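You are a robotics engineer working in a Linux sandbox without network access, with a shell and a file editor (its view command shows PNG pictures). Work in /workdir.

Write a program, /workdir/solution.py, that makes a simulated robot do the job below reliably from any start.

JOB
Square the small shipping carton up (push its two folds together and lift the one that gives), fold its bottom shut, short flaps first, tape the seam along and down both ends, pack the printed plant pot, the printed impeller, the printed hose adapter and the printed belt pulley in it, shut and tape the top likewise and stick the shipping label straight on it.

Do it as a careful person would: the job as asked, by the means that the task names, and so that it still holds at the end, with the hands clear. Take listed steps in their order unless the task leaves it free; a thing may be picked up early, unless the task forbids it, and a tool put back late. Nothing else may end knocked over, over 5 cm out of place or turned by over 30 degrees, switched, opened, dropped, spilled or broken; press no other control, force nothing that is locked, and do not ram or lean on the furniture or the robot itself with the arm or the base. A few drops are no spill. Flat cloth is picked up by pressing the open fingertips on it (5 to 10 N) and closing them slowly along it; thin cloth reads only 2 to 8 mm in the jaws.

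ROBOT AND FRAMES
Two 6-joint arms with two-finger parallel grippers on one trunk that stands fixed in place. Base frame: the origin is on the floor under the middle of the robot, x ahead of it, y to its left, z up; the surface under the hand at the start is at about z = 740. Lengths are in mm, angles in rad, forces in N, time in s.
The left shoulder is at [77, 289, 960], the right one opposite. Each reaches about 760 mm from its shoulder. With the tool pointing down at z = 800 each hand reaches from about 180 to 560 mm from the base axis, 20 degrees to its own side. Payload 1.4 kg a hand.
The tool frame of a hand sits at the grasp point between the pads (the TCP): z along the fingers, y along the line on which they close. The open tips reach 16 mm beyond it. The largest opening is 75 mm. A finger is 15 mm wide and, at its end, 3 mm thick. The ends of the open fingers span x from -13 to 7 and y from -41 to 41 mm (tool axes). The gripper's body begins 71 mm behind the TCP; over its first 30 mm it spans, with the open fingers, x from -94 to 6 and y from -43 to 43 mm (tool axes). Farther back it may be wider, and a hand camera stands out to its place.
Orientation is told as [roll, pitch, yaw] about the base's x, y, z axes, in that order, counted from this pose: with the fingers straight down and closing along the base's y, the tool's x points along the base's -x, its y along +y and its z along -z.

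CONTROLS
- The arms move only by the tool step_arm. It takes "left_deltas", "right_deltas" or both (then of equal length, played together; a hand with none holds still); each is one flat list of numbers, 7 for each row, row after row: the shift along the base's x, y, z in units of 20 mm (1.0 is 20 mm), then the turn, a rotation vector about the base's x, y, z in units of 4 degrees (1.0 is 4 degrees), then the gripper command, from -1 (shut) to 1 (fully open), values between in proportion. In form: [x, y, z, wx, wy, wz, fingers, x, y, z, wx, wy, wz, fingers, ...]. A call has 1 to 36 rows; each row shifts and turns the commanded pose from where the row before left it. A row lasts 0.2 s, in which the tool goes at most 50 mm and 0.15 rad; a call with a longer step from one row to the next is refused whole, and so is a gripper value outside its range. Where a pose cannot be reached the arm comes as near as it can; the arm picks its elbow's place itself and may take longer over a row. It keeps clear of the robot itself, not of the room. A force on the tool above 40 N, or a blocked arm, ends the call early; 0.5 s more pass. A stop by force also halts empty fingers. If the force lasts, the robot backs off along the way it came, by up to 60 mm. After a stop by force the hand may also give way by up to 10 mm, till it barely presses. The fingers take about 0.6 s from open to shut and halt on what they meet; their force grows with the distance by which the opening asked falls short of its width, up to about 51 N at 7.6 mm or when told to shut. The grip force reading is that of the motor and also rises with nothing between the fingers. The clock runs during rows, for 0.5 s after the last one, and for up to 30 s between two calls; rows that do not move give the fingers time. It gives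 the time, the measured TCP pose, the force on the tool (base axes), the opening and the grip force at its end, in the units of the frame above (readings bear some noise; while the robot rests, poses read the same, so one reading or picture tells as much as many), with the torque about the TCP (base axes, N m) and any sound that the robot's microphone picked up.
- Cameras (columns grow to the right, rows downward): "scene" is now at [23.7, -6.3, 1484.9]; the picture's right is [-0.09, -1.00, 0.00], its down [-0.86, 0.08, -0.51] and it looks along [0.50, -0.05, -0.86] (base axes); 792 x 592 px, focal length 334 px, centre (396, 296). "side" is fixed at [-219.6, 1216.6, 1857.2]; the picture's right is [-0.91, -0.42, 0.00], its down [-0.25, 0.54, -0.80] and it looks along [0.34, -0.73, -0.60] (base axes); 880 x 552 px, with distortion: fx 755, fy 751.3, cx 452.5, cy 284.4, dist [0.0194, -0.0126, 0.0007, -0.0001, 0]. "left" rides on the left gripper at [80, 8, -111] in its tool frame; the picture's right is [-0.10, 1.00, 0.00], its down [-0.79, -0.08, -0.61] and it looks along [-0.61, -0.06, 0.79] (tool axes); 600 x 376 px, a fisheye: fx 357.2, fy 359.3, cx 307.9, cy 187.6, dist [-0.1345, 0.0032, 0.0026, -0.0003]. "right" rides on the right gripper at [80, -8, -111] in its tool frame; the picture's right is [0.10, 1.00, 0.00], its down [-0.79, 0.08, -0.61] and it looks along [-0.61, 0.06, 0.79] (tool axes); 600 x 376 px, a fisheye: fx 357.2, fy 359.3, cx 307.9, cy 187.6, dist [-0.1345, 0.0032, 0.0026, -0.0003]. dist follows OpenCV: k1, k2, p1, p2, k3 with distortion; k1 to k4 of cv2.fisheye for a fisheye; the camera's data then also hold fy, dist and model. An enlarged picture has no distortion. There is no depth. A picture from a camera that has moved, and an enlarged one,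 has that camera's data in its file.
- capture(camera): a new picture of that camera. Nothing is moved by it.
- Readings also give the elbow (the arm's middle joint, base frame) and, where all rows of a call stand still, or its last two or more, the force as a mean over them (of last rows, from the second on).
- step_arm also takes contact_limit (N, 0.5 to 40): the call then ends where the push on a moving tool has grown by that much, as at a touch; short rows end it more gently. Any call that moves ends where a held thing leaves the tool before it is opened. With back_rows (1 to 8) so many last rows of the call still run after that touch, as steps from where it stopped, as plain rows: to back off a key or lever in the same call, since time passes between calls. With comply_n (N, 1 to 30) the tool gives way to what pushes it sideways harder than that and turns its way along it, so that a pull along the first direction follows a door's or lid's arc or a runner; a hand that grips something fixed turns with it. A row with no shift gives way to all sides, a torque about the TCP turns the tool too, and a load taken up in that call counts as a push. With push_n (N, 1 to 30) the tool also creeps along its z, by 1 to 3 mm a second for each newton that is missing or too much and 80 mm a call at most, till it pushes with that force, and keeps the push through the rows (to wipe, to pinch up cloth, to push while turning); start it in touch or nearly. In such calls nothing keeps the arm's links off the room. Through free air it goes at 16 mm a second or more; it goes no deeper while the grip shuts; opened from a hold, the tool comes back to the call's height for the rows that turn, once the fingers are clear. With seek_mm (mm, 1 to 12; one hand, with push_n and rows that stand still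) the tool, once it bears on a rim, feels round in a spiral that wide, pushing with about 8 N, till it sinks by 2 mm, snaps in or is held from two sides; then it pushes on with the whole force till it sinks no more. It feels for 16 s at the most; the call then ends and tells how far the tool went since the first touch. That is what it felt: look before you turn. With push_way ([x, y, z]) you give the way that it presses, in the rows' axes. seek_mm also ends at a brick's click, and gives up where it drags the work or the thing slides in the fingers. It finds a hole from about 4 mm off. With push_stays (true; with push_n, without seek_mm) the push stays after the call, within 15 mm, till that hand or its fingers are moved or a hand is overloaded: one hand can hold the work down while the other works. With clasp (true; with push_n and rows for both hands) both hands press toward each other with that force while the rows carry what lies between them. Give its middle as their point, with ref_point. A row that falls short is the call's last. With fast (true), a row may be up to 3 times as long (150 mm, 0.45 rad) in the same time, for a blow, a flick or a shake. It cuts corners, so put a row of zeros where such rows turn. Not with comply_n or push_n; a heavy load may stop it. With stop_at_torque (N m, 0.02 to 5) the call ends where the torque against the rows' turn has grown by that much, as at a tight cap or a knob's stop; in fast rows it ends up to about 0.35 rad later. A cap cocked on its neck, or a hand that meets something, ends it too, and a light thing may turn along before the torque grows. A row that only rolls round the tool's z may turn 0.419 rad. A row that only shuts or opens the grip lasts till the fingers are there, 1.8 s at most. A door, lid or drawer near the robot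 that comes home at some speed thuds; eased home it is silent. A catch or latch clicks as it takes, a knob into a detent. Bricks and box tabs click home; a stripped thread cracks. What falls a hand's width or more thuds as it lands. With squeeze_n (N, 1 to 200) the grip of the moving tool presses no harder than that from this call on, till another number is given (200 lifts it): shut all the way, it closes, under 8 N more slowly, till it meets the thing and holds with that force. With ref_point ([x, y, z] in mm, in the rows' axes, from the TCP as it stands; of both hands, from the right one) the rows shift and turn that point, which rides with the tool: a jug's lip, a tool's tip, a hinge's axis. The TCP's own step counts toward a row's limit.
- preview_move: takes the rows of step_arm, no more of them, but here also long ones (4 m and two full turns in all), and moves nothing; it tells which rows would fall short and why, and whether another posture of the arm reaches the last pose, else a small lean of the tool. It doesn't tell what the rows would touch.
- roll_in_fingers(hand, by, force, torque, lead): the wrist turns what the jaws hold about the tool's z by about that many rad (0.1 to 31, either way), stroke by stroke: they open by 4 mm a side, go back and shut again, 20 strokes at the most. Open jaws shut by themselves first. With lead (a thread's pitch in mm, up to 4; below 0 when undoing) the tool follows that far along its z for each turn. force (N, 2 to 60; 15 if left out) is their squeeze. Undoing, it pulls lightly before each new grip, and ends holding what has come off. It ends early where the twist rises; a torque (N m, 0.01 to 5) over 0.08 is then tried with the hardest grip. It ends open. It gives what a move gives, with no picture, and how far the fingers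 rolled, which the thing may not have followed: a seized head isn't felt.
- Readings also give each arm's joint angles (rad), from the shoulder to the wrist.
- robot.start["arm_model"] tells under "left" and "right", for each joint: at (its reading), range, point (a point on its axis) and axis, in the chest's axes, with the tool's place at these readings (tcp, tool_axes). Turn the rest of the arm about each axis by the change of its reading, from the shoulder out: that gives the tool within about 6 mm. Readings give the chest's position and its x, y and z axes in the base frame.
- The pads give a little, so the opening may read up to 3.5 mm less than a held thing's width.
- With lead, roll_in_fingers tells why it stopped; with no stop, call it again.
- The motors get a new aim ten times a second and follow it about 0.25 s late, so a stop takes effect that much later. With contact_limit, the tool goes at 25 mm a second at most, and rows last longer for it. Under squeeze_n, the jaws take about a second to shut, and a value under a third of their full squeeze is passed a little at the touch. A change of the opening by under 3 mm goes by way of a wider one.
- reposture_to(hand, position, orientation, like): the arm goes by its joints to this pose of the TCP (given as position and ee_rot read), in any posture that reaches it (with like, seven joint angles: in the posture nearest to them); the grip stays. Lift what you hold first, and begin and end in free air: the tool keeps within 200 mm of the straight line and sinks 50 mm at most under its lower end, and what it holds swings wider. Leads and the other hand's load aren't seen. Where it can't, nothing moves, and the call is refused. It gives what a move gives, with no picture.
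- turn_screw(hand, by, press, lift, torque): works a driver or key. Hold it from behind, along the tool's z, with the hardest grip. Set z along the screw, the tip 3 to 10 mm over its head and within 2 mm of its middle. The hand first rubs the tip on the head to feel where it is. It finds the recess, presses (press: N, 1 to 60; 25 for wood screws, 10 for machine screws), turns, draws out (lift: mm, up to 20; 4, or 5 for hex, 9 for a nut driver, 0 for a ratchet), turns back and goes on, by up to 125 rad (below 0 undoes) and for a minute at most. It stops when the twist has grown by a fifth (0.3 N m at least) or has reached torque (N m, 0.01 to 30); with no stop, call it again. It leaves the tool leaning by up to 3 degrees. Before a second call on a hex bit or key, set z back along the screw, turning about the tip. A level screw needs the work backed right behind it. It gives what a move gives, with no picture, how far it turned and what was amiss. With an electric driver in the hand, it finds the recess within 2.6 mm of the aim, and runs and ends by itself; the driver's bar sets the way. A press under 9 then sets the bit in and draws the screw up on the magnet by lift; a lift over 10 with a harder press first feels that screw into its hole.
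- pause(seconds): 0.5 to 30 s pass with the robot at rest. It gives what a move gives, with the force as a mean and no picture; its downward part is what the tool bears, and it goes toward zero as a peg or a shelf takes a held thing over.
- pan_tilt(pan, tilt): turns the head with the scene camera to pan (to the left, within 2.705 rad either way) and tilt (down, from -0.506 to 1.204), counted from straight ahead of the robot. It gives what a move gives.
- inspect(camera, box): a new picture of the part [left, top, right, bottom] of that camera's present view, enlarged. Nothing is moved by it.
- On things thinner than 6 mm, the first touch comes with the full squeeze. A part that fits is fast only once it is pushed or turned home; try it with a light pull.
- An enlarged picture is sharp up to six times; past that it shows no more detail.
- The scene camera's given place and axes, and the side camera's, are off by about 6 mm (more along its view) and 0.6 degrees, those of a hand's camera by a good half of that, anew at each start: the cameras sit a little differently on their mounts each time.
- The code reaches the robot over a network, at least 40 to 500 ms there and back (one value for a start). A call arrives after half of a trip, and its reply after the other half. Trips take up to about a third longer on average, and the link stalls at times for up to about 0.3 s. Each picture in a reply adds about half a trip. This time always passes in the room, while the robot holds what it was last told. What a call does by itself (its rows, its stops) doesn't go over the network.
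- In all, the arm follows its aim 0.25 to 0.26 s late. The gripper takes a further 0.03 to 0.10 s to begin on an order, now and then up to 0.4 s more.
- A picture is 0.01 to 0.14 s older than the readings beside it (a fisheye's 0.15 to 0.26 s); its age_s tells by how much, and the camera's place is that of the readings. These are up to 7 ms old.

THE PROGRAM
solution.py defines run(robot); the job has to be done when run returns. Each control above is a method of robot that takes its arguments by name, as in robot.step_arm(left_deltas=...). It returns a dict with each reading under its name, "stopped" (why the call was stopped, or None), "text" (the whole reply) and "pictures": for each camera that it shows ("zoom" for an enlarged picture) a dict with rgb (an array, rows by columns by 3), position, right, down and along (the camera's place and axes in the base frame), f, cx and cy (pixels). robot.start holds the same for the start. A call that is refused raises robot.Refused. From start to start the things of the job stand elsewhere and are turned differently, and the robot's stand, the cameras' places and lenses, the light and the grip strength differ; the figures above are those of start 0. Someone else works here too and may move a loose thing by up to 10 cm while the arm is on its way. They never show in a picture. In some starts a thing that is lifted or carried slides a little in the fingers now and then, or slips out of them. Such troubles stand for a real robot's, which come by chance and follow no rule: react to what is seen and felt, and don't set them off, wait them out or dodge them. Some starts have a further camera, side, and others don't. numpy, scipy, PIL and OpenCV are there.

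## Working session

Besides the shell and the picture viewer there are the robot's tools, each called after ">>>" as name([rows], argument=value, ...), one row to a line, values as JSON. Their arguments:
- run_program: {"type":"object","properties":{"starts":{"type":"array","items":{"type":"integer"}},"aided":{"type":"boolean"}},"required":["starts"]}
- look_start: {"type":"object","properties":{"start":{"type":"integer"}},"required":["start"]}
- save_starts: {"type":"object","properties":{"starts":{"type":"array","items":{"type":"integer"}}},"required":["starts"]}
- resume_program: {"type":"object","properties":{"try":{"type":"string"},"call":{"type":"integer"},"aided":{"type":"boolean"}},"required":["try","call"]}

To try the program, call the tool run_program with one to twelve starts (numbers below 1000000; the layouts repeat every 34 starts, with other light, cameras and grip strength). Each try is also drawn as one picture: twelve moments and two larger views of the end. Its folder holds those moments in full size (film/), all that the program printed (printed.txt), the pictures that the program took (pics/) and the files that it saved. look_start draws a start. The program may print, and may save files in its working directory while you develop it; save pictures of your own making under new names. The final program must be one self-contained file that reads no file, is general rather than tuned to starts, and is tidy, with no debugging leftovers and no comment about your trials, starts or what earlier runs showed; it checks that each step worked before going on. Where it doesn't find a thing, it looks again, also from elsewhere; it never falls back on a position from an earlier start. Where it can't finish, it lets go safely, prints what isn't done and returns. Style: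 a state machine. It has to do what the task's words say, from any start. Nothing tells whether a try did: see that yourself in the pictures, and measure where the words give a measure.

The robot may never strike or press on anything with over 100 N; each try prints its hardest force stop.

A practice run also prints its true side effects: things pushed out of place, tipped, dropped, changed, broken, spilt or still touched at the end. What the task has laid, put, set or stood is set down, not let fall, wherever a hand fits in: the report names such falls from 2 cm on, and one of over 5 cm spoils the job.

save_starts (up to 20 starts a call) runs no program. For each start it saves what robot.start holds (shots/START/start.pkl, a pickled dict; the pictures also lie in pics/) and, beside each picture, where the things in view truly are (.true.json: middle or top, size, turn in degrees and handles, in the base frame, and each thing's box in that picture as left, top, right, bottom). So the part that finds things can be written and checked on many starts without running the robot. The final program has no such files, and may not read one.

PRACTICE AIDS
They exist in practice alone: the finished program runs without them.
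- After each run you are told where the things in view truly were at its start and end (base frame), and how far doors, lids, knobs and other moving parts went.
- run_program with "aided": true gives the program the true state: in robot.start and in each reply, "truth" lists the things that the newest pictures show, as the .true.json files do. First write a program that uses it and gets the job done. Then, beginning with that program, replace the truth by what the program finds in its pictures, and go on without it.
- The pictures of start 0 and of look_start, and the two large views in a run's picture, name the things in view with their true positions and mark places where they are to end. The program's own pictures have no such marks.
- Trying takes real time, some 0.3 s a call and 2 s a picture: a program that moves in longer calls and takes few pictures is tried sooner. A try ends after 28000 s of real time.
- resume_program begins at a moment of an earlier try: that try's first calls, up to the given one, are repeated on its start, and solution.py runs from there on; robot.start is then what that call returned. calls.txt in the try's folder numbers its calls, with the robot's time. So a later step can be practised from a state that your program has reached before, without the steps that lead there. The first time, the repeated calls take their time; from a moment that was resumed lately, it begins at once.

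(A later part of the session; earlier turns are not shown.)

```bash
cd /workdir; ls; cat mk; cat dev/lib0.py
```

```text
dev
lg
mk
pics
runs
shots
solution.py
src
start0
view
#!/bin/bash
# mk experiment [try call]
cd /workdir
if [ -n "$2" ]; then R="('$(basename $(ls -d runs/$2*))',$3)"; else R=None; fi
(cat dev/lib0.py dev/$1.py; echo "RESUME=$R"; cat dev/harness.py) > solution.py; echo $R; date +%T; [ -z "$NODRY" ] && python3 dev/dry.py 8
import numpy as np, json, time, math, os
import cv2
from scipy.spatial.transform import Rotation as Ro
np.set_printoptions(precision=1,suppress=True,linewidth=170)
import builtins
def print(*a):
    with open('log.txt','a') as f: builtins.print(*a,file=f)
def tip(p,R): return A(p)-16*R[:,2]
A=lambda *v: np.array(v[0] if len(v)==1 else v,float)
def unit(v): v=A(v); return v/np.linalg.norm(v)
def rot(axis,deg): return Ro.from_rotvec(unit(axis)*math.radians(deg)).as_matrix()
X,Y,Z=np.eye(3)
DOWN=np.diag([-1.,1,-1])
def frame(z,x=None,y=None):
    z=unit(z)
    if x is not None:
        x=unit(A(x)-z*(A(x)@z)); y=np.cross(z,x)
    else:
        y=unit(A(y)-z*(A(y)@z)); x=np.cross(y,z)
    return np.column_stack([x,y,z])
QLO=A(-2.583,-1.536,0.035,-1.536,0.035,-2.059); QHI=A(3.019,2.059,3.054,1.536,3.107,2.059)
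L1=264.; L2=math.hypot(245,60); A2=math.atan2(60,245)
def ik(hand,p,R):
    s=1 if hand=='left' else -1
    w=p-166.3*R[:,2]-44*R[:,0]-A(60,300*s,960)
    az=math.atan2(w[1],w[0]); e=A(math.cos(az),math.sin(az),0); n=A(-e[1],e[0],0)
    z=R[:,2]; th=math.asin(max(-1,min(1,z@n))); pit=math.atan2(-z[2],z@e)
    if pit<-math.pi/2: pit+=2*math.pi
    r=w@e-20-74*math.cos(pit); h=w[2]+74*math.sin(pit); D=math.hypot(r,h)
    c=(D*D-L1*L1-L2*L2)/(2*L1*L2); b=math.acos(max(-1,min(1,c)))
    q2=math.atan2(r,h)-math.atan2(L2*math.sin(b),L1+L2*math.cos(b))
    q3=b+A2
    q4=pit-(q2+q3-math.pi/2)
    x0=-(math.sin(pit)*e+math.cos(pit)*Z); y0=np.cross(z,x0)
    roll=math.atan2(R[:,0]@y0,R[:,0]@x0)
    return A(-s*az,q2,q3,q4,math.pi/2+s*th,-s*roll), L1+L2-D
def fk(hand,q):
    s=1 if hand=='left' else -1
    R=rot(Z,math.degrees(-s*q[0])); p=A(60,300*s,960)+R@A(20,0,0); pts=[p]
    R=R@rot(Y,math.degrees(q[1])); p=p+R@A(0,0,264); pts.append(p)
    R=R@rot(Y,math.degrees(q[2])-90); p=p+R@A(245,0,60); pts.append(p)
    R=R@rot(Y,math.degrees(q[3])); p=p+R@A(74,0,0); pts.append(p)
    R=R@rot(Z,s*(math.degrees(q[4])-90))@rot(X,-s*math.degrees(q[5]))
    return p+R@A(166.3,0,-44), R@np.array([[0,0,1.],[0,1,0],[-1,0,0]]), pts
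def margin(hand,p,R):
    q,slack=ik(hand,p,R)
    return min((q-QLO).min(),(QHI-q).min(),slack/200)
def px(P,p):
    d=A(P)-p['position']; x,y,z=d@p['right'],d@p['down'],d@p['along']
    if p.get('model')=='fisheye':
        r=np.hypot(x,y); th=np.arctan2(r,z); k=p['dist']
        td=th*(1+k[0]*th**2+k[1]*th**4+k[2]*th**6+k[3]*th**8)
        return np.stack([p['cx']+p['f']*td*x/r,p['cy']+p['fy']*td*y/r],-1)
    return np.stack([p['cx']+p['f']*x/z,p['cy']+p.get('fy',p['f'])*y/z],-1)
def ray(uv,p):
    return unit(p['along']+(uv[0]-p['cx'])/p['f']*p['right']+(uv[1]-p['cy'])/p.get('fy',p['f'])*p['down'])
def onz(uv,p,z):
    d=ray(uv,p); return p['position']+d*(z-p['position'][2])/d[2]
class Bot:
    def __init__(s,robot):
        s.r=robot; s.last=robot.start; s.n=0; s.cams=dict(robot.start.get('pictures',{}))
        s.cmd={h:s.pose(h) for h in ('left','right')}
        s.g={h:s.last[h+'_gripper_width']/37.5-1 for h in ('left','right')}
    def pose(s,h):
        return A(s.last[h+'_position']),Ro.from_euler('xyz',s.last[h+'_ee_rot']).as_matrix()@DOWN
    def log(s,tag='',only=None):
        o=f"#{s.r.n} [{s.last['time_s']:.0f}] {tag}"
        for h in ('left','right'):
            if only and h not in only: continue
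            p,R=s.pose(h); cp,cR=s.cmd[h]; I=lambda v:','.join('%d'%round(x) for x in v)
            o+=f" | {h[0]} {I(p)} e {I(p-cp)} r {I(np.degrees(Ro.from_matrix(R@cR.T).as_rotvec()))} F {I(s.last[h+'_wrist_force'])} w{s.last[h+'_gripper_width']:.1f}"
        print(o, 'STOP '+str(s.last['stopped']) if s.last['stopped'] else '')
        for l in s.last['text'].split('\n'):
            k=l.split(':')[0]
            if l and not any(k.endswith(e) for e in ('time_s','_position','_ee_rot','_wrist_force','_torque','_width','_finger_force','angles','_elbow','chest position','chest axes','tilt','mean force','so far',"tool's z of")): print('     !',l)
    def path(s,tag='',speed=25,turn=7,**kw):
        """left/right = list of (p,R,grip) way points, played together"""
        way={h:kw.pop(h) for h in ('left','right') if h in kw}
        K=len(next(iter(way.values()))); rows={h:[] for h in way}; cur={h:s.cmd[h] for h in way}; g=dict(s.g)
        for k in range(K):
            n=1; d={}
            for h in way:
                w=way[h][k]; p=cur[h][0] if w[0] is None else A(w[0]); R=cur[h][1] if w[1] is None else w[1]
                d[h]=(p-cur[h][0],np.degrees(Ro.from_matrix(R@cur[h][1].T).as_rotvec())); cur[h]=(p,R)
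                if len(w)>2 and w[2] is not None: g[h]=w[2]
                n=max(n,math.ceil(np.linalg.norm(d[h][0])/speed),math.ceil(np.linalg.norm(d[h][1])/turn))
                m=margin(h,p,R)
                if m<0.01: print('   LOW MARGIN',h,p,round(m,3),np.degrees(ik(h,p,R)[0]))
            for h in way: rows[h]+=[[*(d[h][0]/n/20),*(d[h][1]/n/4),float(np.clip(g[h],-1,1))]]*n
        N=len(rows[h])
        for i in range(0,N,36):
            s.last=s.r.step_arm(**{h+'_deltas':[float(v) for r in rows[h][i:i+36] for v in r] for h in way},**kw)
            if s.last['stopped']: break
        for h in way: s.cmd[h]=cur[h]
        s.g=g; s.log(tag,way)
        if 'out of reach' in s.last['text'] and 'live' in open('log.txt').read()+('' if RESUME else 'live'): raise SystemExit
        if s.last['stopped'] or 'out of reach' in s.last['text']:
            for h in way: s.cmd[h]=s.pose(h)
            if s.last['stopped'] and 'contact_limit' not in kw and not s.r._old: raise SystemExit
    def go(s,tag='',**kw):
        for h in ('left','right'):
            if h in kw: kw[h]=[kw[h]]
        s.path(tag,**kw)
    def save(s,p,name):
        s.n+=1
        cv2.imwrite(f'{s.n:02d}_{name}.png',p['rgb'][...,::-1])
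        json.dump({k:(v.tolist() if hasattr(v,'tolist') else v) for k,v in p.items() if k!='rgb'},open(f'{s.n:02d}_{name}.json','w'))
    def cap(s,cam,name=None):
        r=s.r.capture(camera=cam); p=r['pictures'][cam]; s.cams[cam]=p; s.truth={t['name']:t for t in r.get('truth',[])}
        s.save(p,name or cam); return p
    def zoom(s,cam,P,half,name):
        if cam not in s.cams: s.cap(cam)
        p=s.cams[cam]; u,v=px(P,p); h=half*p['f']/np.linalg.norm(A(P)-p['position']); H,W=p['rgb'].shape[:2]
        h=min(h,W/2); hv=h*H/W; u=min(max(u,h),W-h); v=min(max(v,hv),H-hv)
        r=s.r.inspect(camera=cam,box=[int(u-h),int(v-hv),int(u+h),int(v+hv)]); p=r['pictures']['zoom']; s.truth={t['name']:t for t in r.get('truth',[])}
        s.save(p,name); return p
    def carton(s):
        print('   carton:',' '.join(f"{''.join(w[0] for w in n[22:].replace(' flap','').split())}={t.get('now',(t.get('centre'),t.get('yaw'),t.get('tilt')))}".replace('.0','') for n,t in sorted(s.truth.items()) if 'carton' in n and 'inside' not in n))
def jac(hand,q):
    p,R,_=fk(hand,q); J=np.zeros((6,6))
    for i in range(6):
        d=np.zeros(6); d[i]=1e-5; p2,R2,_=fk(hand,q+d)
        J[:3,i]=(p2-p)/1e-2; J[3:,i]=Ro.from_matrix(R2@R.T).as_rotvec()/1e-5
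    return J
KJ=A(80,80,80,10,10,10)
def loaded(h,p,R,F,at=None):
    """commanded pose with which the tool at (p,R) exerts F at point at"""
    q=ik(h,p,R)[0]; J=jac(h,q); T=np.cross((A(at)-p)/1000,F) if at is not None else np.zeros(3)
    p2,R2,_=fk(h,q+J.T@np.r_[F,T]/KJ); return p2,R2
def tips(b,h):
    p,R=b.pose(h); return p+16*R[:,2]
def jway(h,a,b_,n):
    qa,qb=[np.clip(ik(h,*w[:2])[0],QLO,QHI) for w in (a,b_)]; out=[]
    ea,eb=a[0]-fk(h,qa)[0],b_[0]-fk(h,qb)[0]
    for s in np.arange(1,n+1)/n:
        p,R,_=fk(h,qa+(qb-qa)*s); out.append((p+ea+(eb-ea)*s,R)+tuple(b_[2:]))
    out[-1]=b_; return out
def swing(s,tag='',speed=40,turn=8,**kw):
    way={h:kw.pop(h) for h in ('left','right') if h in kw}
    way={h:w if isinstance(w,list) else [w] for h,w in way.items()}; cur=dict(s.cmd); out={h:[] for h in way}
    for k in range(len(next(iter(way.values())))):
        n=1
        for h in way:
            w=[cur[h]]+jway(h,cur[h],way[h][k],12)
            n=max(n,max(np.linalg.norm(a[0]-c[0]) for a,c in zip(w,w[1:]))*12/speed,max(np.degrees(Ro.from_matrix(a[1]@c[1].T).magnitude()) for a,c in zip(w,w[1:]))*12/turn)
        for h in way: out[h]+=jway(h,cur[h],way[h][k],math.ceil(n*1.05)); cur[h]=way[h][k]
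    s.path(tag,speed=speed,turn=turn,**out,**kw)
Bot.swing=swing
def seq(l): return {h:[w[h] for w in l] for h in l[0]}
def loads(h,p,R,*Fs):
    q=ik(h,p,R)[0]; J=jac(h,q); W=sum(np.r_[F,np.cross((A(at)-p)/1000,F)] for F,at in Fs)
    p0=fk(h,q)[0]; p2,R2,_=fk(h,q+J.T@W/KJ); return p2+p-p0,R2
def compl(h,p,R,at):
    J=jac(h,ik(h,p,R)[0]); r=(A(at)-p)/1000
    Jp=J[:3]+np.cross(J[3:].T,r).T
    return Jp@np.diag(1/KJ)@Jp.T*1000
def force(b,h,at=None):
    """force that the tool exerts, from how far the joints are off their command"""
    p,R=b.pose(h); q=ik(h,p,R)[0]; qc=ik(h,*b.cmd[h])[0]; at=p+16*R[:,2] if at is None else at
    J=jac(h,q); Jp=J[:3]+np.cross(J[3:].T,(A(at)-p)/1000).T; w=A(1,.6,.6,4,4,4)
    return np.linalg.lstsq(Jp.T*w[:,None],KJ*(qc-q)*w,rcond=None)[0]
def box(b):
    T=b.truth; N='small shipping carton'; t=T[N]; u=rot(Z,t['yaw'])@X; v=np.cross(Z,u); c=A(*t['centre'][:2],0)
    i=A(*T[N+' inside']['top'][:2],0); sg=np.sign((i-c)@v)
    return c+77*sg*v,u,v
```

```bash
cd /workdir; cat dev/e6.py; echo ------; cat dev/e5.py; echo -----; cat dev/harness.py; cat dev/dry.py; cat lg
```

```text
def run(robot):
    b=Bot(robot)
    b.go('away',left=(A(300,300,960),DOWN),right=(A(300,-300,960),DOWN))
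    b.cap('scene'); t=b.truth['small shipping carton']
    c=A(t['centre'][0],t['centre'][1],0); u=rot(Z,t['yaw'])@X; v=np.cross(Z,u); M=np.column_stack([u,v,Z])
    P=lambda a,z,d=0: c+a*u+d*v+z*Z
    RL=frame(.5*v+.15*u-.85*Z,x=-u); RR=frame(.1*v-.3*u-.9*Z,x=-v)
    def L(a,z,d,F=(0,0,0)): return loaded('left',tip(P(a,z,d),RL),RL,A(F),P(a,z,d))
    def Rr(a,z,d,F=(0,0,0)): return loaded('right',tip(P(a,z,d),RR),RR,A(F),P(a,z,d))
    def look(): b.zoom('scene',P(30,800),300,'z'); b.carton()
    b.go('over',left=L(20,860,-150)+(-1,),right=Rr(280,860,-30)+(-1,))
    b.go('down',left=L(20,760,-150),right=Rr(280,760,-30))
    b.go('touch',left=L(20,734,-145),right=Rr(275,735,-30),speed=8)
    zl=tips(b,'left')[2]; zr=tips(b,'right')[2]; print(zl,zr)
    b.go('up',left=L(20,zl+6,-145),right=Rr(275,zr+2,-30),speed=8)
    b.go('in',left=L(20,zl+6,-117),speed=5)
    b.go('pin',left=L(20,zl+3,-116,-10*Z),speed=5)
    b.go('push',right=Rr(262,zr+2,-25,-3*u),speed=5)
    def arc(a):
        r=math.radians(a); off=min(20,a*.5)
        return Rr(112+(150-off)*math.cos(r),743+(150-off)*math.sin(r),-25,-2*u)
    b.path('arc',right=[arc(a) for a in (5,10,20,35,50,70,90)],speed=8); look()
    RR=frame(.1*v-.55*u-.8*Z,x=-v)
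    for top in (110,125,140,150):
        b.path('arc',right=[arc(a) for a in range(90,top+1,10)]+[arc(top)],speed=10); look()
        b.path('back',right=[arc(a) for a in range(top-10,30 if top<130 else 50,-15)],speed=15); look()
        b.path('arc',right=[arc(a) for a in (60,75,90)],speed=15)
    b.path('off',left=[L(20,790,-150),(A(300,300,960),DOWN)],right=[Rr(200,930,-50),Rr(200,950,-150)])
    b.cap('scene'); b.carton(); t=b.truth['small shipping carton']
    c=A(t['centre'][0],t['centre'][1],0); u=rot(Z,t['yaw'])@X; v=np.cross(Z,u)
    def clasp(h,c,u,s,gap,F,beta=62,th0=25,axle=(-10,15)):
        sg=1 if h=='left' else -1; v=np.cross(Z,u); n=-sg*u
        w=math.cos(math.radians(th0))*v-math.sin(math.radians(th0))*Z
        z=math.cos(math.radians(beta))*w-math.sin(math.radians(beta))*n
        R=rot(-u,90*s)@frame(z,x=-n)
        P=c+(113+gap)*n+rot(-u,90*s)@(axle[0]*v+axle[1]*Z)
        return loaded(h,tip(P,R),R,-F*n,P)+(.6,)
    def both(c,u,s,gap,F): return {h:clasp(h,c,u,s,gap,F) for h in ('left','right')}
    def seq(l): return {h:[w[h] for w in l] for h in ('left','right')}
    b.go('pre',**both(c+930*Z,u,0,45,0))
    b.go('down',**both(c+818*Z,u,0,25,0))
    b.go('squeeze',**both(c+818*Z,u,0,-2,5),speed=6); look()
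    u1=-Y; c1=A(420,0,0)
    def hz(s): a=math.radians(90*s); return 740+77*math.cos(a)+127*math.sin(a)
    b.path('turn',**seq([both(c+(c1-c)*s+(hz(s)+20)*Z,unit(u+(u1-u)*s),s,-2,5) for s in (0,.17,.33,.5)]),speed=12,turn=5); look()
    b.path('turn',**seq([both(c+(c1-c)*s+(hz(s)+20)*Z,unit(u+(u1-u)*s),s,-2,5) for s in (.67,.83,1)]),speed=12,turn=5); look()
    b.go('set',**both(c1+866*Z,u1,1,-2,5),speed=5); look()
    b.go('let',**both(c1+866*Z,u1,1,30,0),speed=10); look()
    T=b.truth; N='small shipping carton'
    l,r=A(T[N+' left wall']['centre']),A(T[N+' right wall']['centre']); c=(l+r)/2; c[2]=0; u=unit(r-l); v=np.cross(Z,u); print(c,u)
    def sf(h,ang,r=55,gap=0,F=1.5,tilt=30):
        n=(-1 if h=='left' else 1)*u; a=math.radians(ang); d=math.cos(a)*Z-math.sin(a)*n; m=math.cos(a)*n+math.sin(a)*Z
        R=frame(-math.cos(math.radians(tilt))*Z-math.sin(math.radians(tilt))*n,x=n)
        P=c+108.5*n+913*Z+r*d+(6+gap)*m
        return loaded(h,tip(P,R),R,-F*m,P)+(-1,)
    def bs(*a,**k): return {h:sf(h,*a,**k) for h in ('left','right')}
    def lk(): b.zoom('scene',c+880*Z,260,'z'); b.carton()
    b.go('out',**both(c1+880*Z,u1,1,70,0))
    b.swing('pre',**bs(0,gap=60,F=0,tilt=50))
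    for top in (60,90,120,150):
        b.path('fold',**seq([bs(a,tilt=max(25,50-a/3)) for a in range(0 if top==60 else top-90,top+1,15)]),speed=10); lk()
        b.path('back',**seq([bs(a,F=0,tilt=max(25,50-a/3)) for a in range(top-15,top-91,-15) if a>=0]),speed=15); lk()
    b.path('fold',**seq([bs(a,tilt=25) for a in range(75,151,15)]),speed=10); lk(); b.r.pause(seconds=15); lk()
    b.path('back',**seq([bs(a,F=0,tilt=25) for a in range(135,59,-15)]),speed=15); lk()
    b.path('fold',**seq([bs(a,r=48,F=4,tilt=min(25,8+(165-a)/3)) for a in range(75,166,15)]),speed=10); lk()
    b.path('back',**seq([bs(a,r=48,F=0,tilt=min(25,8+(165-a)/3)) for a in range(150,59,-15)]),speed=15); lk()
    b.path('up',**seq([bs(30,gap=40,F=0,tilt=45)]))
    t=-u; n=v; H=921
    def lf(h,ang,r=55,gap=0,F=3,tilt=60):
        sg=1 if h=='left' else -1; o=sg*n; a=math.radians(ang); d=math.cos(a)*Z-math.sin(a)*o; m=math.cos(a)*o+math.sin(a)*Z
        R=frame(-math.cos(math.radians(tilt))*Z-math.sin(math.radians(tilt))*sg*t,x=-Z)
        P=c+76*o+917*Z+r*d+(5+gap)*m+0*sg*t
        return loaded(h,tip(P,R),R,-F*m,P)+(-1,)
    def bl(*a,**k): return {h:lf(h,*a,**k) for h in ('left','right')}
    b.swing('pre',**seq([bl(0,r=100,gap=20,F=0,tilt=70),bl(0,gap=20,F=0)])); lk()
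    Fs={'left':7.5,'right':7.5}; a0=0
    rr=lambda a: 58-12*a/90
    b.go('touch',**bl(0,F=0,r=58),speed=8)
    for a1 in (14,28,42,54,66,78,90):
        b.path('fold',**seq([{h:lf(h,a,r=rr(a),F=Fs[h]) for h in Fs} for a in np.linspace(a0,a1,3)[1:]]),speed=8); a0=a1
        if a1 in (42,66,90): lk()
        for h in Fs:
            p,R,_=lf(h,a1,r=rr(a1),F=0); a=math.radians(a1); m=math.cos(a)*(n if h=='left' else -n)+math.sin(a)*Z
            d=(b.pose(h)[0]+16*b.pose(h)[1][:,2]-p-16*R[:,2]); Fs[h]=float(np.clip(Fs[h]+.6*(d@m)/(m@compl(h,p,R,p+16*R[:,2])@m),3,15)); print(h,d,force(b,h),round(Fs[h],1))
    b.go('press',**bl(92,r=46,F=13),speed=8); b.r.pause(seconds=6); lk()
    b.path('back',**seq([bl(a,r=46,F=0) for a in (75,60,45)]+[bl(30,r=100,gap=20,F=0)]),speed=12)
    b.swing('away',right=(A(230,-430,1000),DOWN,1)); lk()
    c,u,v=box(b); t=-u; n=v
    RH=frame(-math.cos(math.radians(45))*Z-math.sin(math.radians(45))*t,x=-Z)
    def hold(z,F,g): P=c+30*t+z*Z; return loaded('left',tip(P,RH),RH,-F*Z,P)+(g,)
    b.path('hold',left=[hold(1010,0,1),hold(962,0,1)]); lk()
    b.path('hold',left=[hold(950,8,.8),hold(935,12,.4),hold(H+2,20,.1)],speed=8); lk()
    b.cap('scene'); g=b.truth.get('red tape gun',dict(centre=[555,-353],yaw=-5)); print(g)
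    O=A(*g['centre'][:2],769); Rg=rot(Z,g['yaw'])
    def grasp(al,flip,gx): return A(gx,-17,-4),frame(A(math.sin(math.radians(al)),0,-math.cos(math.radians(al))),y=(0,-1 if flip else 1,0))
    def at(O,Rg,G,g=None): return O+Rg@G[0],Rg@G[1],g
    G=grasp(0,0,-80)
    b.swing('over',right=at(O+110*Z,Rg,G,.5))
    b.go('down',right=at(O,Rg,G),speed=15)
    b.go('grip',right=(None,None,-1))
    b.go('lift',right=at(O+75*Z,Rg,G),speed=10); b.zoom('scene',O,260,'z'); print(b.truth.get('red tape gun'))
    O=A(490,-350,769); Rg=rot(Z,-85)
    b.go('turn',right=at(O+75*Z,Rg,G))
    b.go('set',right=at(O,Rg,G),speed=6)
    b.go('open',right=(None,None,.5))
    b.go('up',right=at(O+110*Z,Rg,G))
    b.swing('away',right=(A(230,-430,1000),DOWN,1))
    b.zoom('scene',O,260,'z'); g=b.truth.get('red tape gun',dict(centre=O,yaw=-85)); print(g); g=g if abs(g['yaw']+85)<30 else dict(centre=O,yaw=-85); O=A(*g['centre'][:2],769); Rg=rot(Z,g['yaw'])
    G=grasp(10,1,-42)
    b.swing('over',right=at(O+110*Z,Rg,G,.5))
    b.go('down',right=at(O,Rg,G),speed=15)
    b.go('grip',right=(None,None,-1))
    b.go('lift',right=at(O+150*Z,Rg,G),speed=12); b.zoom('scene',O,260,'z'); print(b.truth.get('red tape gun'))
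    b.cap('scene'); c,u,v=box(b); t=-u; n=v
    def gun(s,h,lam,F=(0,0,0),d=0):
        l=math.radians(lam); gx=-math.cos(l)*Z-math.sin(l)*t; gy=-math.cos(l)*t+math.sin(l)*Z
        Rg=np.column_stack([gx,gy,np.cross(gx,gy)]); P=c+s*t+(H+h)*Z+d*n; O=P-Rg@A(142,-51,0); p,R,_=at(O,Rg,G)
        return loads('right',p,R,(5.5*Z,O+Rg@A(25,-5,-3)),(A(F),P))
    b.swing('raise',right=gun(-180,0,-15)); b.zoom('scene',c+950*Z-100*t,260,'z'); print(b.truth.get('red tape gun'),c,t); b.cap('side')
    c=A(470,-420,0); t=Y; n=X; H=740
    def rl():
        p,R=b.pose('right'); Rg=R@G[1].T; return p-Rg@G[0]+Rg@A(142,-51,0)
    def st(tag,w,pic=True,**k):
        b.path(tag,right=w,**k); P=rl()
        p,R=b.pose('right'); Rg=R@G[1].T; q=ik('right',p,R)[0]; qc=ik('right',*b.cmd['right'])[0]; J=jac('right',q); w=A(1,.6,.6,4,4,4)
        Jp=lambda at: J[:3]+np.cross(J[3:].T,(at-p)/1000).T
        F=np.linalg.lstsq(Jp(P).T*w[:,None],(KJ*(qc-q)-Jp(P+Rg@A(-117,46,-3)).T@(5.5*Z))*w,rcond=None)[0]
        s=''
        if pic: b.zoom('scene',A(470,P[1]-30,800),170,'z'); g=b.truth.get('red tape gun'); s=g and (g['centre'],g['foot_top_z'])
        print('     roller',P,'F',F,s)
    b.swing('over',right=gun(0,120,10))
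    st('near',[gun(0,30,10)])
    st('press',[gun(0,11,10,-2*Z)],speed=5)
    st('roll',[gun(40,11,10,-2*Z)],speed=8)
    st('press',[gun(40,11,10,-6*Z)],speed=5)
    st('roll',[gun(90,11,10,-6*Z)],speed=8)
    st('roll',[gun(140,11,10,-6*Z)],speed=8)
    st('lift',[gun(170,35,10)],speed=8)
    st('tilt',[gun(170,20,-20)],speed=8,turn=4)
    st('tilt',[gun(170,16,-40,-3*Z)],speed=8,turn=4)
    st('tilt',[gun(180,16,-55,-6*Z)],speed=8,turn=4)
    st('lift',[gun(200,60,-40)],speed=8,turn=4); b.cap('side'); print(list(b.truth))
------
def run(robot):
    b=Bot(robot)
    b.go('away',left=(A(300,300,960),DOWN),right=(A(300,-300,960),DOWN))
    b.cap('scene'); t=b.truth['small shipping carton']
    c=A(t['centre'][0],t['centre'][1],0); u=rot(Z,t['yaw'])@X; v=np.cross(Z,u); M=np.column_stack([u,v,Z])
    P=lambda a,z,d=0: c+a*u+d*v+z*Z
    RL=frame(.5*v+.15*u-.85*Z,x=-u); RR=frame(.1*v-.3*u-.9*Z,x=-v)
    def L(a,z,d,F=(0,0,0)): return loaded('left',tip(P(a,z,d),RL),RL,A(F),P(a,z,d))
    def Rr(a,z,d,F=(0,0,0)): return loaded('right',tip(P(a,z,d),RR),RR,A(F),P(a,z,d))
    def look(): b.zoom('scene',P(30,800),300,'z'); b.carton()
    b.go('over',left=L(20,860,-150)+(-1,),right=Rr(280,860,-30)+(-1,))
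    b.go('down',left=L(20,760,-150),right=Rr(280,760,-30))
    b.go('touch',left=L(20,734,-145),right=Rr(275,735,-30),speed=8)
    zl=tips(b,'left')[2]; zr=tips(b,'right')[2]; print(zl,zr)
    b.go('up',left=L(20,zl+6,-145),right=Rr(275,zr+2,-30),speed=8)
    b.go('in',left=L(20,zl+6,-117),speed=5)
    b.go('pin',left=L(20,zl+3,-116,-10*Z),speed=5)
    b.go('push',right=Rr(262,zr+2,-25,-3*u),speed=5)
    def arc(a):
        r=math.radians(a); off=min(20,a*.5)
        return Rr(112+(150-off)*math.cos(r),743+(150-off)*math.sin(r),-25,-2*u)
    b.path('arc',right=[arc(a) for a in (5,10,20,35,50,70,90)],speed=8); look()
    RR=frame(.1*v-.55*u-.8*Z,x=-v)
    for top in (110,125,140,150):
        b.path('arc',right=[arc(a) for a in range(90,top+1,10)]+[arc(top)],speed=10); look()
        b.path('back',right=[arc(a) for a in range(top-10,30 if top<130 else 50,-15)],speed=15); look()
        b.path('arc',right=[arc(a) for a in (60,75,90)],speed=15)
    b.path('off',left=[L(20,790,-150),(A(300,300,960),DOWN)],right=[Rr(200,930,-50),Rr(200,950,-150)])
    b.cap('scene'); b.carton(); t=b.truth['small shipping carton']
    c=A(t['centre'][0],t['centre'][1],0); u=rot(Z,t['yaw'])@X; v=np.cross(Z,u)
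    def clasp(h,c,u,s,gap,F,beta=62,th0=25,axle=(-10,15)):
        sg=1 if h=='left' else -1; v=np.cross(Z,u); n=-sg*u
        w=math.cos(math.radians(th0))*v-math.sin(math.radians(th0))*Z
        z=math.cos(math.radians(beta))*w-math.sin(math.radians(beta))*n
        R=rot(-u,90*s)@frame(z,x=-n)
        P=c+(113+gap)*n+rot(-u,90*s)@(axle[0]*v+axle[1]*Z)
        return loaded(h,tip(P,R),R,-F*n,P)+(.6,)
    def both(c,u,s,gap,F): return {h:clasp(h,c,u,s,gap,F) for h in ('left','right')}
    def seq(l): return {h:[w[h] for w in l] for h in ('left','right')}
    b.go('pre',**both(c+930*Z,u,0,45,0))
    b.go('down',**both(c+818*Z,u,0,25,0))
    b.go('squeeze',**both(c+818*Z,u,0,-2,5),speed=6); look()
    u1=-Y; c1=A(420,0,0)
    def hz(s): a=math.radians(90*s); return 740+77*math.cos(a)+127*math.sin(a)
    b.path('turn',**seq([both(c+(c1-c)*s+(hz(s)+20)*Z,unit(u+(u1-u)*s),s,-2,5) for s in (0,.17,.33,.5)]),speed=12,turn=5); look()
    b.path('turn',**seq([both(c+(c1-c)*s+(hz(s)+20)*Z,unit(u+(u1-u)*s),s,-2,5) for s in (.67,.83,1)]),speed=12,turn=5); look()
    b.go('set',**both(c1+866*Z,u1,1,-2,5),speed=5); look()
    b.go('let',**both(c1+866*Z,u1,1,30,0),speed=10); look()
    T=b.truth; N='small shipping carton'
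    l,r=A(T[N+' left wall']['centre']),A(T[N+' right wall']['centre']); c=(l+r)/2; c[2]=0; u=unit(r-l); v=np.cross(Z,u); print(c,u)
    def sf(h,ang,r=55,gap=0,F=1.5,tilt=30):
        n=(-1 if h=='left' else 1)*u; a=math.radians(ang); d=math.cos(a)*Z-math.sin(a)*n; m=math.cos(a)*n+math.sin(a)*Z
        R=frame(-math.cos(math.radians(tilt))*Z-math.sin(math.radians(tilt))*n,x=n)
        P=c+108.5*n+913*Z+r*d+(6+gap)*m
        return loaded(h,tip(P,R),R,-F*m,P)+(-1,)
    def bs(*a,**k): return {h:sf(h,*a,**k) for h in ('left','right')}
    def lk(): b.zoom('scene',c+880*Z,260,'z'); b.carton()
    b.go('out',**both(c1+880*Z,u1,1,70,0))
    b.swing('pre',**bs(0,gap=60,F=0,tilt=50))
    for top in (60,90,120,150):
        b.path('fold',**seq([bs(a,tilt=max(25,50-a/3)) for a in range(0 if top==60 else top-90,top+1,15)]),speed=10); lk()
        b.path('back',**seq([bs(a,F=0,tilt=max(25,50-a/3)) for a in range(top-15,top-91,-15) if a>=0]),speed=15); lk()
    b.path('fold',**seq([bs(a,tilt=25) for a in range(75,151,15)]),speed=10); lk(); b.r.pause(seconds=15); lk()
    b.path('back',**seq([bs(a,F=0,tilt=25) for a in range(135,59,-15)]),speed=15); lk()
    b.path('fold',**seq([bs(a,r=48,F=4,tilt=min(25,8+(165-a)/3)) for a in range(75,166,15)]),speed=10); lk()
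    b.path('back',**seq([bs(a,r=48,F=0,tilt=min(25,8+(165-a)/3)) for a in range(150,59,-15)]),speed=15); lk()
    b.path('up',**seq([bs(30,gap=40,F=0,tilt=45)]))
    t=-u; n=v; H=921
    def lf(h,ang,r=55,gap=0,F=3,tilt=60):
        sg=1 if h=='left' else -1; o=sg*n; a=math.radians(ang); d=math.cos(a)*Z-math.sin(a)*o; m=math.cos(a)*o+math.sin(a)*Z
        R=frame(-math.cos(math.radians(tilt))*Z-math.sin(math.radians(tilt))*sg*t,x=-Z)
        P=c+76*o+917*Z+r*d+(5+gap)*m+0*sg*t
        return loaded(h,tip(P,R),R,-F*m,P)+(-1,)
    def bl(*a,**k): return {h:lf(h,*a,**k) for h in ('left','right')}
    b.swing('pre',**seq([bl(0,r=100,gap=20,F=0,tilt=70),bl(0,gap=20,F=0)])); lk()
    Fs={'left':7.5,'right':7.5}; a0=0
    rr=lambda a: 58-12*a/90
    b.go('touch',**bl(0,F=0,r=58),speed=8)
    for a1 in (14,28,42,54,66,78,90):
        b.path('fold',**seq([{h:lf(h,a,r=rr(a),F=Fs[h]) for h in Fs} for a in np.linspace(a0,a1,3)[1:]]),speed=8); a0=a1
        if a1 in (42,66,90): lk()
        for h in Fs:
            p,R,_=lf(h,a1,r=rr(a1),F=0); a=math.radians(a1); m=math.cos(a)*(n if h=='left' else -n)+math.sin(a)*Z
            d=(b.pose(h)[0]+16*b.pose(h)[1][:,2]-p-16*R[:,2]); Fs[h]=float(np.clip(Fs[h]+.6*(d@m)/(m@compl(h,p,R,p+16*R[:,2])@m),3,15)); print(h,d,force(b,h),round(Fs[h],1))
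    b.go('press',**bl(92,r=46,F=13),speed=8); b.r.pause(seconds=6); lk()
    b.path('back',**seq([bl(a,r=46,F=0) for a in (75,60,45)]+[bl(30,r=100,gap=20,F=0)]),speed=12)
    b.swing('away',right=(A(230,-430,1000),DOWN,1)); lk()
    c,u,v=box(b); t=-u; n=v
    RH=frame(-math.cos(math.radians(45))*Z-math.sin(math.radians(45))*t,x=-Z)
    def hold(z,F,g): P=c+30*t+z*Z; return loaded('left',tip(P,RH),RH,-F*Z,P)+(g,)
    b.path('hold',left=[hold(1010,0,1),hold(962,0,1)]); lk()
    b.path('hold',left=[hold(950,8,.8),hold(935,12,.4),hold(H+2,20,.1)],speed=8); lk()
    b.cap('scene'); g=b.truth.get('red tape gun',dict(centre=[555,-353],yaw=-5)); print(g)
    O=A(*g['centre'][:2],769); Rg=rot(Z,g['yaw'])
    def grasp(al,flip,gx): return A(gx,-17,-4),frame(A(math.sin(math.radians(al)),0,-math.cos(math.radians(al))),y=(0,-1 if flip else 1,0))
    def at(O,Rg,G,g=None): return O+Rg@G[0],Rg@G[1],g
    G=grasp(0,0,-80)
    b.swing('over',right=at(O+110*Z,Rg,G,.5))
    b.go('down',right=at(O,Rg,G),speed=15)
    b.go('grip',right=(None,None,-1))
    b.go('lift',right=at(O+75*Z,Rg,G),speed=10); b.zoom('scene',O,260,'z'); print(b.truth.get('red tape gun'))
    O=A(490,-350,769); Rg=rot(Z,-85)
    b.go('turn',right=at(O+75*Z,Rg,G))
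    b.go('set',right=at(O,Rg,G),speed=6)
    b.go('open',right=(None,None,.5))
    b.go('up',right=at(O+110*Z,Rg,G))
    b.swing('away',right=(A(230,-430,1000),DOWN,1))
    b.zoom('scene',O,260,'z'); g=b.truth.get('red tape gun',dict(centre=O,yaw=-85)); print(g); g=g if abs(g['yaw']+85)<30 else dict(centre=O,yaw=-85); O=A(*g['centre'][:2],769); Rg=rot(Z,g['yaw'])
    G=grasp(10,1,-42)
    b.swing('over',right=at(O+110*Z,Rg,G,.5))
    b.go('down',right=at(O,Rg,G),speed=15)
    b.go('grip',right=(None,None,-1))
    b.go('lift',right=at(O+150*Z,Rg,G),speed=12); b.zoom('scene',O,260,'z'); print(b.truth.get('red tape gun'))
    b.cap('scene'); c,u,v=box(b); t=-u; n=v
    def gun(s,h,lam,F=(0,0,0),d=0):
        l=math.radians(lam); gx=-math.cos(l)*Z-math.sin(l)*t; gy=-math.cos(l)*t+math.sin(l)*Z
        Rg=np.column_stack([gx,gy,np.cross(gx,gy)]); P=c+s*t+(H+h)*Z+d*n; O=P-Rg@A(142,-51,0); p,R,_=at(O,Rg,G)
        return loads('right',p,R,(5.5*Z,O+Rg@A(25,-5,-3)),(A(F),P))
    b.swing('raise',right=gun(-180,0,-15)); b.zoom('scene',c+950*Z-100*t,260,'z'); print(b.truth.get('red tape gun'),c,t); b.cap('side')
-----

# ---- development harness: records calls, replays them on resume
import pickle as _pk
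class _Rec:
    def __init__(s,robot,resume):
        s._r=robot; s.Refused=robot.Refused; s._f=open('rec.pkl','wb'); s._old=[]; s.n=0
        if resume:
            f=open('/workdir/runs/%s/rec.pkl'%resume[0],'rb')
            s._old=[_pk.load(f) for _ in range(resume[1]+1)]
            s.start=s._take('start',{})
        else:
            s.start=robot.start; s._put('start',{},robot.start)
    def _put(s,name,kw,rep):
        if isinstance(rep,dict):
            rep=dict(rep); rep['pictures']={c:{**p,'rgb':cv2.imencode('.png',p['rgb'],[cv2.IMWRITE_PNG_COMPRESSION,1])[1]} for c,p in rep.get('pictures',{}).items()}
        _pk.dump((name,kw,rep),s._f); s._f.flush()
    def _take(s,name,kw):
        n,k,rep=s._old.pop(0); _pk.dump((n,k,rep),s._f); s._f.flush()
        assert n==name,('replay differs',s.n,n,name)
        if not s._old: print('==== live from call',s.n)
        if not isinstance(rep,dict): raise s.Refused(rep)
        rep=dict(rep); rep['pictures']={c:{**p,'rgb':cv2.imdecode(p['rgb'],cv2.IMREAD_UNCHANGED)} for c,p in rep['pictures'].items()}
        return rep
    def __getattr__(s,name):
        def f(**kw):
            s.n+=1
            if s._old: return s._take(name,kw)
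            try: rep=getattr(s._r,name)(**kw)
            except s.Refused as e: s._put(name,kw,str(e)); raise
            s._put(name,kw,rep); return rep
        return f
_run=run
def run(robot):
    try: _run(_Rec(robot,RESUME))
    except SystemExit: print('ABORTED')
    except Exception:
        import traceback; print(traceback.format_exc())
"""runs solution.py against a robot that follows its commands exactly"""
import sys, os, pickle, shutil, copy, numpy as np, cv2
from scipy.spatial.transform import Rotation as Ro
shutil.rmtree('/tmp/dry',ignore_errors=True); os.makedirs('/tmp/dry'); os.chdir('/tmp/dry')
g={'__name__':'sol'}; exec(compile(open('/workdir/solution.py').read(),'solution.py','exec'),g)
class Fake:
    class Refused(Exception): pass
    def __init__(s):
        R=g['RESUME']; s.pics={}; s.truth=[]
        if R:
            f=open('/workdir/runs/%s/rec.pkl'%R[0],'rb')
            for _ in range(R[1]+1):
                n,k,r=pickle.load(f)
                if not isinstance(r,dict): continue
                if 'left_position' in r: s.st={k:v for k,v in r.items() if k!='pictures'}
                for c,p in r['pictures'].items(): s.pics[c]=p
                if r['pictures']: s.truth=list({t['name']:t for t in s.truth+r.get('truth',[])}.values())
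            s.pics={c:{**p,'rgb':cv2.imdecode(p['rgb'],-1)} for c,p in s.pics.items()}
            s.start=None
        else:
            s.start=pickle.load(open('/workdir/shots/%s/start.pkl'%sys.argv[1],'rb')); s.st=dict(s.start); s.pics=dict(s.start['pictures'])
        s.st['text']=''; s.st['stopped']=None; s.st['pictures']={}
    def step_arm(s,**kw):
        st=dict(s.st)
        for h in ('left','right'):
            if h+'_deltas' not in kw: continue
            rows=np.array(kw[h+'_deltas']).reshape(-1,7); p=np.array(st[h+'_position'],float); R=Ro.from_euler('xyz',st[h+'_ee_rot']); worst=9
            assert len(rows)<=36
            for r in rows:
                assert np.linalg.norm(r[:3])<=2.5 and np.linalg.norm(r[3:6])*4<=8.59,r
                p=p+r[:3]*20; R=Ro.from_rotvec(np.radians(r[3:6]*4))*R
                worst=min(worst,g['margin'](h,p,R.as_matrix()@g['DOWN']))
            if worst<0.03: g['print']('   DRY margin',h,round(worst,2))
            st[h+'_position']=p; st[h+'_ee_rot']=R.as_euler('xyz'); st[h+'_gripper_width']=(rows[-1,6]+1)*37.5
        st['time_s']+=len(rows)*.2+.7; s.st=st; return st
    def capture(s,camera): return {**s.st,'pictures':{camera:s.pics.get(camera,s.pics['scene'])},'truth':s.truth}
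    def inspect(s,camera,box): return {**s.st,'pictures':{'zoom':s.pics.get('zoom',s.pics['scene'])},'truth':s.truth}
    def __getattr__(s,n): return lambda **k: s.st
g['run'](Fake())
t=open('log.txt').read(); t=t[t.find('==== live'):] if '==== live' in t else t
L=t.split('\n'); out=[]
for i,l in enumerate(L):
    if l.startswith('#'):
        if i and not L[i-1].startswith(('#','   carton','====')): out.append(l[:l.find('|')])
    elif not l.startswith('   carton'): out.append(l)
print('\n'.join(x[:200] for x in out[-40:])); print('last:',[l for l in L if l.startswith('#')][-1][:40])
#!/bin/bash
cd /workdir; d=$(ls -d runs/* | tail -1); echo $d $(date +%T); if grep -q "==== live" $d/log.txt; then sed -n '/==== live/,$p' $d/log.txt; else cat $d/log.txt; fi | tail -n ${1:-60} | cut -c1-260
```

```bash
cd /workdir; sed -i "s/st('tilt',\[gun(180,16,-55,-6\*Z)\]/st('tilt',[gun(180,16,-47,-6*Z)]/" dev/e6.py; ./mk e6 019 118; ls src; ls view | head -50
```

```text
('019_start8',118)
21:12:19
==== live from call 118
     roller [ 492.3 -431.8  778.6] F [-19.1   4.6  17.1] ([509.0, -242.0, 1051.0], [886.0, 1216.0])
#122 [254] press 
     roller [ 478.  -425.8  740.4] F [-22.4   4.8  23.8] ([509.0, -242.0, 1051.0], [886.0, 1216.0])
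#124 [256] roll 
     roller [ 479.3 -381.7  740.5] F [-26.1   4.1  27.5] ([509.0, -242.0, 1051.0], [886.0, 1216.0])
#126 [258] press 
     roller [ 445.1 -372.3  706.7] F [-26.7   3.4  37.2] ([509.0, -242.0, 1051.0], [886.0, 1216.0])
#128 [261] roll 
     roller [ 444.1 -322.8  705.9] F [-28.7   2.5  40.3] ([509.0, -242.0, 1051.0], [886.0, 1216.0])
#130 [263] roll 
     roller [ 443.3 -273.6  705.2] F [-25.9   1.3  36.6] ([509.0, -242.0, 1051.0], [886.0, 1216.0])
#132 [266] lift 
     roller [ 492.1 -234.2  780.8] F [-17.9  -0.7  16.2] ([509.0, -242.0, 1051.0], [886.0, 1216.0])
#134 [269] tilt 
     roller [ 486.3 -248.2  762.5] F [-5.4 -3.1  3.1] ([509.0, -242.0, 1051.0], [886.0, 1216.0])
#136 [272] tilt 
     roller [ 462.7 -254.7  728.9] F [ 3.2  1.1 -1. ] ([509.0, -242.0, 1051.0], [886.0, 1216.0])
   LOW MARGIN right [ 477.1 -403.2  861.2] 0.006 [-30.3  38.6 145.7 -87.7  53.3  38. ]
#138 [274] tilt 
     roller [ 455.2 -249.5  709.9] F [ 4.5  1.6 -1. ] ([509.0, -242.0, 1051.0], [886.0, 1216.0])
#140 [277] lift 
     roller [ 471.5 -218.5  795.9] F [ 4.3  3.1 -3.7] ([509.0, -242.0, 1051.0], [886.0, 1216.0])
['small shipping carton', 'printed plant pot', 'small shipping carton inside', 'printed impeller', 'printed hose adapter', 'printed belt pulley', 'shipping label', 'small shipping carton back bottom f

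last: #140 [277] lift | r 483,-364,913 e -1,2,
a.png
b.png
```

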